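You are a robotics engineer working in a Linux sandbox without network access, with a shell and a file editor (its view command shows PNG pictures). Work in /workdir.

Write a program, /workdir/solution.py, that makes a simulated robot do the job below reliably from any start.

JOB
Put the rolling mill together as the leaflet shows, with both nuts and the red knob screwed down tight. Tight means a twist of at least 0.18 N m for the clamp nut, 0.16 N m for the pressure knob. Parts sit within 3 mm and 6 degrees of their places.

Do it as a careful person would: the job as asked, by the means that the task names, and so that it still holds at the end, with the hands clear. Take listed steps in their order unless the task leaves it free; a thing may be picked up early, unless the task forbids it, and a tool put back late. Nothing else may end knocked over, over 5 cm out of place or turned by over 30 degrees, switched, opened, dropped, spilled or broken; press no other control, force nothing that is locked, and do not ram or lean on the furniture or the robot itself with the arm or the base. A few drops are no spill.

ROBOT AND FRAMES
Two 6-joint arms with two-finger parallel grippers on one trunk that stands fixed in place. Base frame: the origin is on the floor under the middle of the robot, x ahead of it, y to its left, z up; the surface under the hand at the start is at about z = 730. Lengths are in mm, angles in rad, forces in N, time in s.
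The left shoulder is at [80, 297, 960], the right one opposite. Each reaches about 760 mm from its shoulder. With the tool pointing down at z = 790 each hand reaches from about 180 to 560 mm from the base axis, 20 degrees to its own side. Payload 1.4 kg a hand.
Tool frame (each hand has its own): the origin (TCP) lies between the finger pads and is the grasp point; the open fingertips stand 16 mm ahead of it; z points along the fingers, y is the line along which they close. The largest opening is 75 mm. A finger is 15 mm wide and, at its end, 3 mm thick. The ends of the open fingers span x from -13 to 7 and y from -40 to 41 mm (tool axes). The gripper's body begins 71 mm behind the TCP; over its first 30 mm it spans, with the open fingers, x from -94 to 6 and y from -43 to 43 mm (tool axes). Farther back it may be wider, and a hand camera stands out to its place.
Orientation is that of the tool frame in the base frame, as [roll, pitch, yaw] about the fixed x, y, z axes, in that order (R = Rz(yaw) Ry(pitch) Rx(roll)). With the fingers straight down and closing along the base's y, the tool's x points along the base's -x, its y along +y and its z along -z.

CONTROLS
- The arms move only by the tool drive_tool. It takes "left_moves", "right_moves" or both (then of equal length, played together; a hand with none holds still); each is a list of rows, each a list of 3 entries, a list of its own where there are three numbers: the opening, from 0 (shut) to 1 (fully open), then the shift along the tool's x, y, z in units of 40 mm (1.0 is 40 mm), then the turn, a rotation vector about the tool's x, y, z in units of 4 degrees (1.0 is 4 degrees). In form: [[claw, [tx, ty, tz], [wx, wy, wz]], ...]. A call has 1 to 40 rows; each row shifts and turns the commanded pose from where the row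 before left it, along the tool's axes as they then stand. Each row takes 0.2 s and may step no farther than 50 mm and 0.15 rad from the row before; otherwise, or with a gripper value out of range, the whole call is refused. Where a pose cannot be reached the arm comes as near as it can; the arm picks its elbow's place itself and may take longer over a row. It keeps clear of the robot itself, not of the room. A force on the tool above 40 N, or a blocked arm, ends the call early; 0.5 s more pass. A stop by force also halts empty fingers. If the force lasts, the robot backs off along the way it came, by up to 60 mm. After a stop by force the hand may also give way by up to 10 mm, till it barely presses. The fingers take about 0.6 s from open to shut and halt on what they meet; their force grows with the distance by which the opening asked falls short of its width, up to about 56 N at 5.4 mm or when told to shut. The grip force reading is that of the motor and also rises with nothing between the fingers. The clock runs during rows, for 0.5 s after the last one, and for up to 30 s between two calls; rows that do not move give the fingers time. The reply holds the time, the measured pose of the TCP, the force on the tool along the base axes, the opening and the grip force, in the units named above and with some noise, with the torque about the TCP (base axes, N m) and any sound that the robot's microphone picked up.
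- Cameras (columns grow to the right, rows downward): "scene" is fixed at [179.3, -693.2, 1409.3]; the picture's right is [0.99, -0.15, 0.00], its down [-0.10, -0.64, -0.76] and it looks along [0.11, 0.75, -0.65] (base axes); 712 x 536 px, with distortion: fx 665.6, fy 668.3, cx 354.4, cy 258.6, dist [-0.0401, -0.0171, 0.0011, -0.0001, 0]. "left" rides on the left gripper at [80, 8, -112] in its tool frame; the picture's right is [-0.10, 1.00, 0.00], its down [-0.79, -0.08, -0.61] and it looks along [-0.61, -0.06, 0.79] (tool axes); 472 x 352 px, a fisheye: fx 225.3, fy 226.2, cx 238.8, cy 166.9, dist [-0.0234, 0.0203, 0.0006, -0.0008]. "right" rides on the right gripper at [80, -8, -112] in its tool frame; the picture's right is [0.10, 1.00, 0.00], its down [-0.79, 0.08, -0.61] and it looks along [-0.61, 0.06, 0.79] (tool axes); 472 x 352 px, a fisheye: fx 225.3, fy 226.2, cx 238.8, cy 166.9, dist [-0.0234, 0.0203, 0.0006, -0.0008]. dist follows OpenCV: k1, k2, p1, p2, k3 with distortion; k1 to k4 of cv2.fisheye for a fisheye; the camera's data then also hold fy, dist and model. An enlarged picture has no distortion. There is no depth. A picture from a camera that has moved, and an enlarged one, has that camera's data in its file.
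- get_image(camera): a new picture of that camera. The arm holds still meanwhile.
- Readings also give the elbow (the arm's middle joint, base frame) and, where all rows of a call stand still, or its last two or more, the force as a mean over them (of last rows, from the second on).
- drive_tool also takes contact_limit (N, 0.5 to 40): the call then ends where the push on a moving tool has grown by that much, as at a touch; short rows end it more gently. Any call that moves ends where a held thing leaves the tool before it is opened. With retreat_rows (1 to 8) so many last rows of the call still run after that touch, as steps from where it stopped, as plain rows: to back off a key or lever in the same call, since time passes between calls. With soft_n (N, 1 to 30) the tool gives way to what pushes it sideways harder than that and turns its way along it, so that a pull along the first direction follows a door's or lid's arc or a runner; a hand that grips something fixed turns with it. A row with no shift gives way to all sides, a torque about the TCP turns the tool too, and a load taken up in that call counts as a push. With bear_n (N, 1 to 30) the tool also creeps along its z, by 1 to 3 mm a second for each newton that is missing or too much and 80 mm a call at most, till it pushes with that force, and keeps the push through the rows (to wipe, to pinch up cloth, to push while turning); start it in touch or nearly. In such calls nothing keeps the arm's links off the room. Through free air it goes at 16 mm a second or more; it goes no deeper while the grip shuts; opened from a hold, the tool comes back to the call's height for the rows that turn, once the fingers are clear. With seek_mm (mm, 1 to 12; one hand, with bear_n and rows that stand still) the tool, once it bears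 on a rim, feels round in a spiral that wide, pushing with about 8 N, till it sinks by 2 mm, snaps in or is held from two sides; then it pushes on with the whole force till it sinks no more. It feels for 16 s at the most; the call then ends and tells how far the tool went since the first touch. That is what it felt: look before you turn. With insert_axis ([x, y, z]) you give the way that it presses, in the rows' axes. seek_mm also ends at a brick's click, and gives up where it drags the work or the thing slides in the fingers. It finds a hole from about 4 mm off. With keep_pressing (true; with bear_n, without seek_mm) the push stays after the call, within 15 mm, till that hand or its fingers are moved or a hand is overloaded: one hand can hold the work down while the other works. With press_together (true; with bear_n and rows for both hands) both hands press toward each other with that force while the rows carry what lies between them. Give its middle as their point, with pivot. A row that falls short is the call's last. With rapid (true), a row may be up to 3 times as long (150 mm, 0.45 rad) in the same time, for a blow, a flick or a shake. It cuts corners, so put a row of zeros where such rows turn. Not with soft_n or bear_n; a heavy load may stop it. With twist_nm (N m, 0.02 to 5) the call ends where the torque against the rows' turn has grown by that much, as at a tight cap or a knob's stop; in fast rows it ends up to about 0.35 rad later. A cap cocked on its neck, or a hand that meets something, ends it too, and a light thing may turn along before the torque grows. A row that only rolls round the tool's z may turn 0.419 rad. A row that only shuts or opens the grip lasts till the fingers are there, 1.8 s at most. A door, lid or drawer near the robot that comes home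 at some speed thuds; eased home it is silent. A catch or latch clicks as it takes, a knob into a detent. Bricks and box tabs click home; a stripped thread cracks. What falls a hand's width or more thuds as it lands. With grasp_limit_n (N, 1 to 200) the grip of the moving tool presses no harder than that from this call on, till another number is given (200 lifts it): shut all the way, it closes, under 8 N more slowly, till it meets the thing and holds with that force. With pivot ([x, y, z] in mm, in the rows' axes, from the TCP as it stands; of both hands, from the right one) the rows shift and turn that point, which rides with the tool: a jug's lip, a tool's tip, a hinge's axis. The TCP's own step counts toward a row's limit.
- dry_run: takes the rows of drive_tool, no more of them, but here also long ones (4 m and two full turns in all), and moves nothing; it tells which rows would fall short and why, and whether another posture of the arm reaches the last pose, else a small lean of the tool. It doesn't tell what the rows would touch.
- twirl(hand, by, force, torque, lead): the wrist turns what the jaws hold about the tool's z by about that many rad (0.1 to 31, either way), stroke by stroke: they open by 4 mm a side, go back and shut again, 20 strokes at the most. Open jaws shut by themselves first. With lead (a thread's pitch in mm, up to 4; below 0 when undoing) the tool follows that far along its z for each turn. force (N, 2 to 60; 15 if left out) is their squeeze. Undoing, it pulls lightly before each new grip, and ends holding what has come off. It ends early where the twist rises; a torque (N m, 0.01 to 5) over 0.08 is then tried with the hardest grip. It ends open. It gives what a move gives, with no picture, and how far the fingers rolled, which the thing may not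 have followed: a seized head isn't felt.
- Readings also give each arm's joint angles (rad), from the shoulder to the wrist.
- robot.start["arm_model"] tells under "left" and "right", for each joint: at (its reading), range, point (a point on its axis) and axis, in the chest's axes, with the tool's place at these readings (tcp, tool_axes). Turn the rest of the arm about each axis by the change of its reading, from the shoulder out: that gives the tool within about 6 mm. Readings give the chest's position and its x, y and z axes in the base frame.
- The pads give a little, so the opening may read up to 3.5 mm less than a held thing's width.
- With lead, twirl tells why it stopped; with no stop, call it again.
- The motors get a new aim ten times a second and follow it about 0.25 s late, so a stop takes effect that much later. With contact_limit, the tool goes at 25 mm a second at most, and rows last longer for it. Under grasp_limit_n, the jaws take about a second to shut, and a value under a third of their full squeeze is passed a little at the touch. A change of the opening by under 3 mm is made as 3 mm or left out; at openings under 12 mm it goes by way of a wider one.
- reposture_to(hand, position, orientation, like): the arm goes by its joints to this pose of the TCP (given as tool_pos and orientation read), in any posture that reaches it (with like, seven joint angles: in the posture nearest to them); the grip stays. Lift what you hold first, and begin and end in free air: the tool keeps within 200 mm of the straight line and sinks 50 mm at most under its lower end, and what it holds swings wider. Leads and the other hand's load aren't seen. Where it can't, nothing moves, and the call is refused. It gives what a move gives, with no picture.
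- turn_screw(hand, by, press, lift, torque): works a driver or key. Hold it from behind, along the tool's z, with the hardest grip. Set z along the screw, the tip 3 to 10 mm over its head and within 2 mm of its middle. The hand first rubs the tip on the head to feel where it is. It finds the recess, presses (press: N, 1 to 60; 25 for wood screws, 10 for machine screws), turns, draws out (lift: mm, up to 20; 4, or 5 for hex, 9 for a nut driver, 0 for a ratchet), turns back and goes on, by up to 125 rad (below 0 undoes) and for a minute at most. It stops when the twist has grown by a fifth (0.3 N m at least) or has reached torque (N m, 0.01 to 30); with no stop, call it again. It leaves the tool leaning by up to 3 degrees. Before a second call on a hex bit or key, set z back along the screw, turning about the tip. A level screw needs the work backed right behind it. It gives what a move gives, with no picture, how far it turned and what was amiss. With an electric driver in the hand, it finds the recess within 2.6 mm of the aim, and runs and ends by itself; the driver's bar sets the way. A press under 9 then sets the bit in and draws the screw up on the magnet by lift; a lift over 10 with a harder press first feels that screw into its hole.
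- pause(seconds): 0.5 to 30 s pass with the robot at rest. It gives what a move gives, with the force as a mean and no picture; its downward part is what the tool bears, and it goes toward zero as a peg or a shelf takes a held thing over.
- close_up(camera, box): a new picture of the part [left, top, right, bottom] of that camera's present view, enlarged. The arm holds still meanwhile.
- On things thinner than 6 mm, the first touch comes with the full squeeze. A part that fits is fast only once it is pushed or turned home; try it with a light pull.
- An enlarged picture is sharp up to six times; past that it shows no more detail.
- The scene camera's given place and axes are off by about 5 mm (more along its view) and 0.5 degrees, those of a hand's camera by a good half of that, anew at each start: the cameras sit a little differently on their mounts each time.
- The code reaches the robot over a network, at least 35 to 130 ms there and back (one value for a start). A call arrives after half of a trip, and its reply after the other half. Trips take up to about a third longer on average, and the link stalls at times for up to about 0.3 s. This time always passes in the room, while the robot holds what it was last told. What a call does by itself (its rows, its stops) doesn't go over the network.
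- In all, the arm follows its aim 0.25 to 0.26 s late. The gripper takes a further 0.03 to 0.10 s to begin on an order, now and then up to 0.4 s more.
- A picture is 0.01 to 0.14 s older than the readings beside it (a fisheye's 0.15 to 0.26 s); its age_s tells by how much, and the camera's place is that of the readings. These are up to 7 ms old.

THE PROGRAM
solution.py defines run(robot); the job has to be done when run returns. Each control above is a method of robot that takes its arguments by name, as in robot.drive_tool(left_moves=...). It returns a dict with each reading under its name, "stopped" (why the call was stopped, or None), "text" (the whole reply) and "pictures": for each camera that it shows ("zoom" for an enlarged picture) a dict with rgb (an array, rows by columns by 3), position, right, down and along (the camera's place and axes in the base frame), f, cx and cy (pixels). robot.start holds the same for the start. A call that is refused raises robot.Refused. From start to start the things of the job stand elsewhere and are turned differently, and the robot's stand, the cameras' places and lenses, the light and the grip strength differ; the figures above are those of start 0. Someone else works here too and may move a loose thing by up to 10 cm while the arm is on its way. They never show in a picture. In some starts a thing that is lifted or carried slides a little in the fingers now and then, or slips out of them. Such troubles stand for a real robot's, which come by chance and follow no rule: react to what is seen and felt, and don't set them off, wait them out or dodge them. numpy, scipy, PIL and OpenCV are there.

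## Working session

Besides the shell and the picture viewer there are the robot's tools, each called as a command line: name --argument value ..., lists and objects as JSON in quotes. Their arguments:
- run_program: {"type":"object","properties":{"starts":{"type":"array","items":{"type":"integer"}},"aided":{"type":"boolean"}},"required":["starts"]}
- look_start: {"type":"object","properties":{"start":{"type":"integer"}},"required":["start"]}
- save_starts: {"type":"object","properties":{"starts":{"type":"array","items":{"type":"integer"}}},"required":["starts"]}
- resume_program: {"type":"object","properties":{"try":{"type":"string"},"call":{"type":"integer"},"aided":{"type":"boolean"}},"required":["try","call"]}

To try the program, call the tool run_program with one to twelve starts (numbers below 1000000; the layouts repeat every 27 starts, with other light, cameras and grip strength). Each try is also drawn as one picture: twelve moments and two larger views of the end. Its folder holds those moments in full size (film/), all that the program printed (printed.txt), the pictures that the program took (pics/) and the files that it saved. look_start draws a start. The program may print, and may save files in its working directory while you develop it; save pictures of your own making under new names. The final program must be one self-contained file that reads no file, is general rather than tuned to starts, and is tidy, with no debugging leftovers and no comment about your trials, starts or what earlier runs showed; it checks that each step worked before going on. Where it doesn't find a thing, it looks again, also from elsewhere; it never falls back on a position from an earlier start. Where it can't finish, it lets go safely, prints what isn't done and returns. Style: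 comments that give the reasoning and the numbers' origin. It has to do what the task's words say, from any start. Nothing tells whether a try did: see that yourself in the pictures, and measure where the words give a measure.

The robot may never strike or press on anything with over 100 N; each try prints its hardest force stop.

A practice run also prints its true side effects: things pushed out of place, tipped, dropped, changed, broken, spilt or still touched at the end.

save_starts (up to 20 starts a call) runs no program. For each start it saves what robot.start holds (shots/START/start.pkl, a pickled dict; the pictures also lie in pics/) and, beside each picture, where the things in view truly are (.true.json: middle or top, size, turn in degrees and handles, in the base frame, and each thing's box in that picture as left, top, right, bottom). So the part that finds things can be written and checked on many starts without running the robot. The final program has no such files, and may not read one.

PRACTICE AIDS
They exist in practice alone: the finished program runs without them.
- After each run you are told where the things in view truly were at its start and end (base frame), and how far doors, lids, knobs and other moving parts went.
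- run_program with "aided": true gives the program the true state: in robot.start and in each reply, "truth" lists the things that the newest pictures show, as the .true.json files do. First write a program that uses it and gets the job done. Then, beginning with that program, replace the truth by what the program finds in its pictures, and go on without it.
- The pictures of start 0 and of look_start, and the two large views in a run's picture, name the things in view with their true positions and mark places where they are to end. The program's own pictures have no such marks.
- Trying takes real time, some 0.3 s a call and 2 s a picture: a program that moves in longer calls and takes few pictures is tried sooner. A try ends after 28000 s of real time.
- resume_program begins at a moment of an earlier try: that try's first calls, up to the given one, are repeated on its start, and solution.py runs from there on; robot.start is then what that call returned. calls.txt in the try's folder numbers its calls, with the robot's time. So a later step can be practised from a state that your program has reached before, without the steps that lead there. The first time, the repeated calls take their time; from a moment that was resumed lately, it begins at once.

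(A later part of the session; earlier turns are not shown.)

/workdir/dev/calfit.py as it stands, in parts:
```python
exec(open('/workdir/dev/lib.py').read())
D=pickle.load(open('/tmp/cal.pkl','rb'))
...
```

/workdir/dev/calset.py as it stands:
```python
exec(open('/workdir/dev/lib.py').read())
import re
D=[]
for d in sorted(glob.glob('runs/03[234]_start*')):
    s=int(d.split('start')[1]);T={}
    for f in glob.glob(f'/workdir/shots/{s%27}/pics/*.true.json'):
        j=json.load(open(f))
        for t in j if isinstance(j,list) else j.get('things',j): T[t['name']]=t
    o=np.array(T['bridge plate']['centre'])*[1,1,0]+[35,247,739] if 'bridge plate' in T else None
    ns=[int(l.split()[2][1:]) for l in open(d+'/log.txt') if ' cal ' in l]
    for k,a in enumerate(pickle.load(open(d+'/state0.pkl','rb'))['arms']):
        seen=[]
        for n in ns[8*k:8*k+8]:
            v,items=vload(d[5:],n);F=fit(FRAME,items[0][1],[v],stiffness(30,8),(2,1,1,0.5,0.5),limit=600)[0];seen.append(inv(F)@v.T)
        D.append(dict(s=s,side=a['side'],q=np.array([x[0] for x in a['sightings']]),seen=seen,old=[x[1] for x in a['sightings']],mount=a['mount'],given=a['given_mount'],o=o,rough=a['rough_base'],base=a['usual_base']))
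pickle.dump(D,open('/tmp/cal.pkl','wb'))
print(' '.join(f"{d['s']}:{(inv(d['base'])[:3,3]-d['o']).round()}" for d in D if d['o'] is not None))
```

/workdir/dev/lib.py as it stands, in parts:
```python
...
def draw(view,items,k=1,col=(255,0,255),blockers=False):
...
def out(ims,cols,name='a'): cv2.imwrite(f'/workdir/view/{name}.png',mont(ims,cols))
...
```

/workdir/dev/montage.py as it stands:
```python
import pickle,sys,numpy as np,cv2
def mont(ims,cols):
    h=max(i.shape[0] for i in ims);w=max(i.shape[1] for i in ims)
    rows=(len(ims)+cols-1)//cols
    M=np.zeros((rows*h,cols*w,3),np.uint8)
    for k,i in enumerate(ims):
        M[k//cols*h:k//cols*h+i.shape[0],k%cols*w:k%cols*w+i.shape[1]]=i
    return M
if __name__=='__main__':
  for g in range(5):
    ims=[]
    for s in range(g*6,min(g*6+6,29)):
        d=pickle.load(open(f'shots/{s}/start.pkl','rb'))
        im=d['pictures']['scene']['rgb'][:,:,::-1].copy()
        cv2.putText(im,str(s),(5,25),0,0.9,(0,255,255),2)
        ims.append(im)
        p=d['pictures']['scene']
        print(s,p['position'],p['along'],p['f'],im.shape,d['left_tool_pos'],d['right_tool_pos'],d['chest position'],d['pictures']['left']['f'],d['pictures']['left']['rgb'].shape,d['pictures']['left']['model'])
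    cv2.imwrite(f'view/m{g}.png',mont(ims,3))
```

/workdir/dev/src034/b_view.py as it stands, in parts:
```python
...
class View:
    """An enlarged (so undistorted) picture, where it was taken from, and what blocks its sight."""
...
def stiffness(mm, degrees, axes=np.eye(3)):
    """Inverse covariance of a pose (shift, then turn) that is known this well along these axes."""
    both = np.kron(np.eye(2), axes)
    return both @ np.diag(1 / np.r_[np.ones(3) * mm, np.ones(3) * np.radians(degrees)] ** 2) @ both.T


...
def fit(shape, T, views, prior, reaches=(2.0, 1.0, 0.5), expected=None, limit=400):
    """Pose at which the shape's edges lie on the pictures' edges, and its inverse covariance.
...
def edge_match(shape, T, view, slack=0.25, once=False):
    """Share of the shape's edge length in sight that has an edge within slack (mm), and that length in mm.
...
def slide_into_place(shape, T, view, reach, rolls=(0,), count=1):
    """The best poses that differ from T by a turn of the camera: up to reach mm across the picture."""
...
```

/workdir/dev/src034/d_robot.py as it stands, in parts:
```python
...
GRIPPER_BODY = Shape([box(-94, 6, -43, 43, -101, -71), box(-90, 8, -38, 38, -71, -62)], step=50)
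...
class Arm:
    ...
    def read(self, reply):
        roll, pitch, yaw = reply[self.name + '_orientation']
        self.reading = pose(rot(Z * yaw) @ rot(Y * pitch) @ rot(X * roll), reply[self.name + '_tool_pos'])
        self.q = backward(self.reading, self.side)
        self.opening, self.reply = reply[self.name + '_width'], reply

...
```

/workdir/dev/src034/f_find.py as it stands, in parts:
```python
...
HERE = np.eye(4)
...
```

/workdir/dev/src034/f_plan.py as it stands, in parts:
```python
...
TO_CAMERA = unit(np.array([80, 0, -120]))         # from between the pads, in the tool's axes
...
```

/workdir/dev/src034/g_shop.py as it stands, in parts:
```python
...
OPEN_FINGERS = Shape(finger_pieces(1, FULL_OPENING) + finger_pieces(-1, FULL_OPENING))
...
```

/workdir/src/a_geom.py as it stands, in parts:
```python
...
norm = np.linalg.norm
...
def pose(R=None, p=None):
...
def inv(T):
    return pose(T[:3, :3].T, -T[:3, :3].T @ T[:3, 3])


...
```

```bash
cd /workdir; cat dev/recal.py | head -30; ls runs/034_start131/pics | head -8; ls runs/034_start131/pics | wc -l; cat runs/034_start131/pics/$(ls runs/034_start131/pics | grep json | sed -n 5p) | tr -d ' \n' | cut -c1-600; sed -n 1,12p runs/034_start131/calls.txt | cut -c1-150
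```

```text
import sys;sys.path.insert(0,'/workdir/dev')
from st import *
def pic(run,n):
    d=json.load(open(f'/workdir/runs/{run}/pics/{n:03d}_zoom.json'));d['rgb']=cv2.imread(f'/workdir/runs/{run}/pics/{n:03d}_zoom.png')[:,:,::-1].copy();return d
def replay(run):
    s=int(run.split('start')[1]);start=pickle.load(open(f'/workdir/shots/{s%27}/start.pkl','rb'))
    ns=iter(sorted(int(f.split('/')[-1].split('_')[0]) for f in glob.glob(f'/workdir/runs/{run}/pics/*_zoom.png')))
    robot=types.SimpleNamespace(start=start,close_up=lambda **k:dict(pictures=dict(zoom=pic(run,next(ns)))))
    shop=Fitter(robot)
    def travel(arm,q): arm.q=q
    shop.travel=travel
    return shop
if __name__=='__main__':
    import lib
    shop=replay(sys.argv[1]);ims=[]
    def note(tag,*w):
        if w and isinstance(w[0],View): ims.append(label(cv2.resize(draw(w[0],w[1]),(330,330),interpolation=cv2.INTER_AREA),'%d %.2f'%(len(ims),w[2])));w=w[2:]
        print(tag,*[np.round(x,2) for x in w])
    lib.note=note
    try: shop.get_bearings()
    except (Setback,StopIteration) as e: print(e)
    out(ims[int(sys.argv[2]):int(sys.argv[2])+8],4)
000_left.json
000_left.png
000_right.json
000_right.png
000_scene.json
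000_scene.png
006_zoom.json
006_zoom.png
1276
{"position":[352.5,49.9,1102.9],"right":[0.5247,-0.8127,0.2535],"down":[-0.8502,-0.4854,0.2039],"along":[-0.0426,-0.3226,-0.9456],"f":343.8,"cx":233.0,"cy":202.0,"age_s":0.237}
1 4.2 s drive_tool
2 8.2 s drive_tool
3 13.2 s drive_tool
4 13.3 s close_up
5 18.7 s drive_tool
6 25.0 s drive_tool
7 25.1 s close_up
8 25.2 s close_up
9 34.3 s drive_tool
10 35.5 s drive_tool
11 35.5 s close_up
12 35.6 s close_up
```

```bash
cd /workdir && cat > dev/fing.py <<'E'
exec(open('/workdir/dev/lib.py').read())
def finger_views(run):
    G=collections.defaultdict(list)
    for f in sorted(glob.glob(f'/workdir/runs/{run}/pics/*_zoom.json'),key=lambda f:int(f.split('/')[-1].split('_')[0]))[:28]:
        d=json.load(open(f));G[d['f'],d['cx'],d['cy']].append((f,d))
    A=pickle.load(open(f'/workdir/runs/{run}/state0.pkl','rb'))['arms']
    for a,g in zip(A,[g for g in G.values() if len(g)==4]):
        V=[View({**d,'rgb':cv2.imread(f[:-4]+'png')[:,:,::-1].copy()},a['given_mount']) for f,d in g]
        for v in V: v.blockers=[(GRIPPER_BODY,HERE)]
        yield a,V
if __name__=='__main__':
    ims=[]
    for d in sorted(glob.glob('runs/03[234]_start*')):
        for a,V in finger_views(d[5:]):
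            rec=a['given_mount']@inv(a['mount']);R=[]
            for depth in (-6,-3,0,3,6):
                g=slide_into_place(OPEN_FINGERS,pose(p=depth*TO_CAMERA),V[0],7)[0]
                for _ in range(2): g=fit(OPEN_FINGERS,g,V,stiffness(3,0.3),(2,1,0.5),HERE,limit=800)[0]
                R.append((np.mean([edge_match(OPEN_FINGERS,g,v)[0] for v in V]),g))
            m,g=max(R,key=lambda r:r[0])
            print(d[14:],a['name'][0],'rec %.2f %.1f |'%(np.mean([edge_match(OPEN_FINGERS,rec,v)[0] for v in V]),rec[:3,3]@TO_CAMERA),' '.join('%.2f:%.1f'%(m,g[:3,3]@TO_CAMERA) for m,g in R))
            if (d[14:],a['name'][0]) in(('131','r'),('104','l')):
                V[1].rgb=np.clip(V[1].rgb*1.7,0,255).astype(np.uint8);ims+=[draw(V[1],[(OPEN_FINGERS,T)],k=660/V[1].size[0]) for T in(rec,g)]
    out(ims,2)
E
OMP_NUM_THREADS=1 python dev/fing.py | awk '{print}' | paste - - | cut -c1-170
```

```text
Traceback (most recent call last):
  File "/workdir/dev/fing.py", line 24, in <module>
    out(ims,2)
    ~~~^^^^^^^
  File "<string>", line 17, in out
  File "/workdir/dev/montage.py", line 3, in mont
    h=max(i.shape[0] for i in ims);w=max(i.shape[1] for i in ims)
ValueError: max() iterable argument is empty
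```

View /workdir/view/a.png

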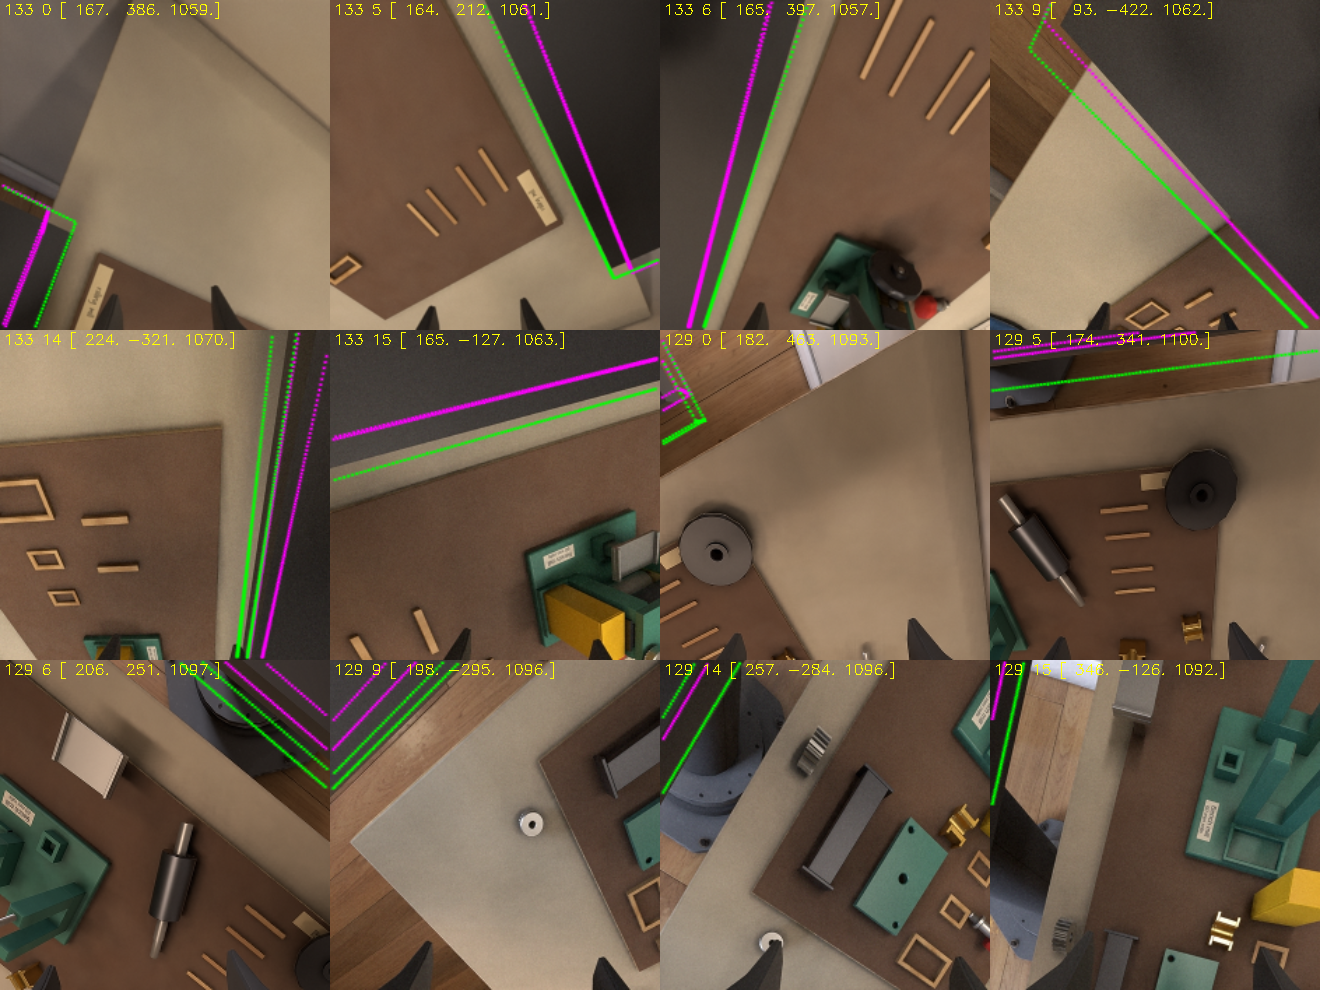

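```bash
cd /workdir && python - <<'E'
s=open('dev/fing.py').read()
s=s.replace("G=collections.defaultdict(list)","G=[]").replace("G[d['f'],d['cx'],d['cy']].append((f,d))","G.append((f,d))\n    G=[a for a,b in zip(G,G[1:]) if norm(np.subtract(a[1]['position'],b[1]['position']))<8]").replace("[g for g in G.values() if len(g)==4]","[G[:4],G[4:8]]")
open('dev/fing.py','w').write(s)
E
OMP_NUM_THREADS=1 python dev/fing.py | paste - - | cut -c1-170
```

```text
30 l rec 0.68 -2.0 | 0.68:-2.2 0.68:-2.1 0.63:-1.1 0.63:-1.0 0.38:6.4	30 r rec 0.70 -0.4 | 0.70:-0.4 0.70:-0.4 0.70:-0.4 0.70:-0.3 0.48:5.2
31 l rec 0.69 1.4 | 0.69:1.4 0.69:1.4 0.69:1.4 0.69:1.4 0.48:5.6	31 r rec 0.69 4.6 | 0.34:-5.4 0.40:-2.1 0.68:3.8 0.68:3.8 0.69:4.6
38 l rec 0.68 2.1 | 0.26:-6.0 0.64:1.3 0.64:1.6 0.68:2.1 0.63:2.5	38 r rec 0.67 1.1 | 0.41:-3.6 0.67:1.0 0.67:1.0 0.64:2.2 0.67:1.1
51 l rec 0.70 2.3 | 0.41:-3.1 0.70:2.3 0.70:2.3 0.70:2.3 0.62:3.4	51 r rec 0.70 1.2 | 0.70:1.2 0.70:1.2 0.70:1.2 0.64:2.3 0.64:2.3
53 l rec 0.70 -0.0 | 0.70:-0.0 0.70:-0.0 0.70:-0.0 0.62:1.3 0.49:2.6	53 r rec 0.69 2.1 | 0.67:1.5 0.69:2.1 0.69:2.1 0.69:2.1 0.64:2.9
68 l rec 0.66 2.2 | 0.30:-4.5 0.65:2.1 0.66:2.2 0.66:2.7 0.59:4.4	68 r rec 0.71 0.1 | 0.68:-0.3 0.71:0.1 0.71:0.1 0.71:0.1 0.47:6.5
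69 l rec 0.71 -0.9 | 0.70:-0.9 0.70:-0.9 0.71:-0.9 0.62:0.4 0.47:5.7	69 r rec 0.73 5.4 | 0.42:-0.9 0.42:-0.2 0.73:5.4 0.73:5.4 0.73:5.4
76 l rec 0.69 3.2 | 0.38:-4.8 0.68:3.0 0.69:3.2 0.69:3.2 0.67:3.5	76 r rec 0.54 0.9 | 0.17:-5.2 0.18:-3.4 0.23:1.6 0.14:1.6 0.25:6.2
104 l rec 0.46 0.2 | 0.65:-6.2 0.62:-5.8 0.46:0.2 0.39:2.1 0.37:5.7	104 r rec 0.73 0.1 | 0.68:-0.7 0.73:0.1 0.73:0.1 0.72:0.2 0.49:6.7
86 l rec 0.64 -4.0 | 0.65:-4.1 0.62:-3.8 0.64:-4.0 0.47:2.0 0.41:3.1	86 r rec 0.71 0.8 | 0.66:-0.1 0.71:0.8 0.71:0.8 0.71:0.9 0.63:2.3
87 l rec 0.71 -2.7 | 0.71:-2.8 0.71:-2.8 0.71:-2.7 0.49:1.1 0.49:3.9	87 r rec 0.69 -0.4 | 0.69:-0.5 0.69:-0.4 0.69:-0.4 0.69:-0.4 0.44:2.6
89 l rec 0.68 2.1 | 0.39:-4.0 0.68:2.1 0.68:2.1 0.68:2.1 0.68:2.1	89 r rec 0.71 -0.3 | 0.71:-0.4 0.71:-0.4 0.71:-0.3 0.64:0.8 0.49:6.0
90 l rec 0.64 3.8 | 0.36:-4.0 0.57:2.5 0.65:3.6 0.64:3.7 0.57:5.2	90 r rec 0.66 -3.1 | 0.69:-3.8 0.66:-3.1 0.67:-2.8 0.49:2.4 0.44:4.6
91 l rec 0.69 -3.0 | 0.69:-3.0 0.69:-3.0 0.64:-2.1 0.45:0.4 0.38:5.2	91 r rec 0.71 -1.6 | 0.71:-1.6 0.71:-1.6 0.71:-1.5 0.65:-0.7 0.52:4.7
97 l rec 0.72 3.6 | 0.37:-6.2 0.42:-2.2 0.71:3.3 0.72:3.6 0.72:3.6	97 r rec 0.69 0.9 | 0.69:0.9 0.69:0.9 0.69:0.9 0.65:1.6 0.65:1.6
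98 l rec 0.63 -0.5 | 0.67:-1.4 0.67:-1.4 0.63:-0.4 0.63:-0.4 0.43:6.1	98 r rec 0.71 1.2 | 0.41:-5.9 0.71:1.1 0.71:1.2 0.71:1.2 0.62:2.5
108 l rec 0.66 2.1 | 0.41:-4.0 0.66:2.1 0.66:2.1 0.66:2.1 0.57:3.7	108 r rec 0.70 4.7 | 0.35:-5.4 0.67:3.9 0.70:4.7 0.70:4.7 0.70:4.7
110 l rec 0.70 3.2 | 0.32:-3.6 0.43:-1.4 0.70:3.2 0.70:3.2 0.68:3.8	110 r rec 0.70 7.0 | 0.31:-3.6 0.32:-3.4 0.35:1.4 0.70:7.0 0.70:7.0
121 l rec 0.71 -1.7 | 0.68:-2.4 0.71:-1.7 0.62:0.1 0.54:2.4 0.50:4.7	121 r rec 0.70 2.0 | 0.66:1.5 0.70:2.0 0.70:2.0 0.70:2.0 0.62:3.3
127 l rec 0.70 -1.0 | 0.70:-1.0 0.70:-1.0 0.70:-1.0 0.61:-0.1 0.47:5.7	127 r rec 0.71 1.1 | 0.68:0.2 0.71:1.0 0.71:1.1 0.71:1.1 0.71:1.1
128 l rec 0.72 -2.3 | 0.72:-2.3 0.72:-2.3 0.72:-2.3 0.67:-1.8 0.50:4.3	128 r rec 0.62 -0.1 | 0.64:-0.9 0.64:-0.9 0.64:-0.8 0.63:0.1 0.40:7.1
129 l rec 0.68 -0.4 | 0.68:-0.5 0.68:-0.5 0.68:-0.4 0.57:1.0 0.57:1.3	129 r rec 0.66 3.0 | 0.42:-2.2 0.69:1.7 0.69:2.0 0.66:3.0 0.46:5.6
131 l rec 0.70 0.2 | 0.68:-0.1 0.68:-0.1 0.70:0.2 0.70:0.2 0.48:6.7	131 r rec 0.48 -1.9 | 0.69:-8.1 0.48:-3.9 0.45:0.8 0.40:0.8 0.40:4.9
133 l rec 0.67 2.1 | 0.67:1.9 0.67:2.1 0.67:2.1 0.67:2.1 0.61:3.4	133 r rec 0.70 -0.3 | 0.71:-0.6 0.70:-0.3 0.70:-0.3 0.65:0.7 0.48:5.1
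```

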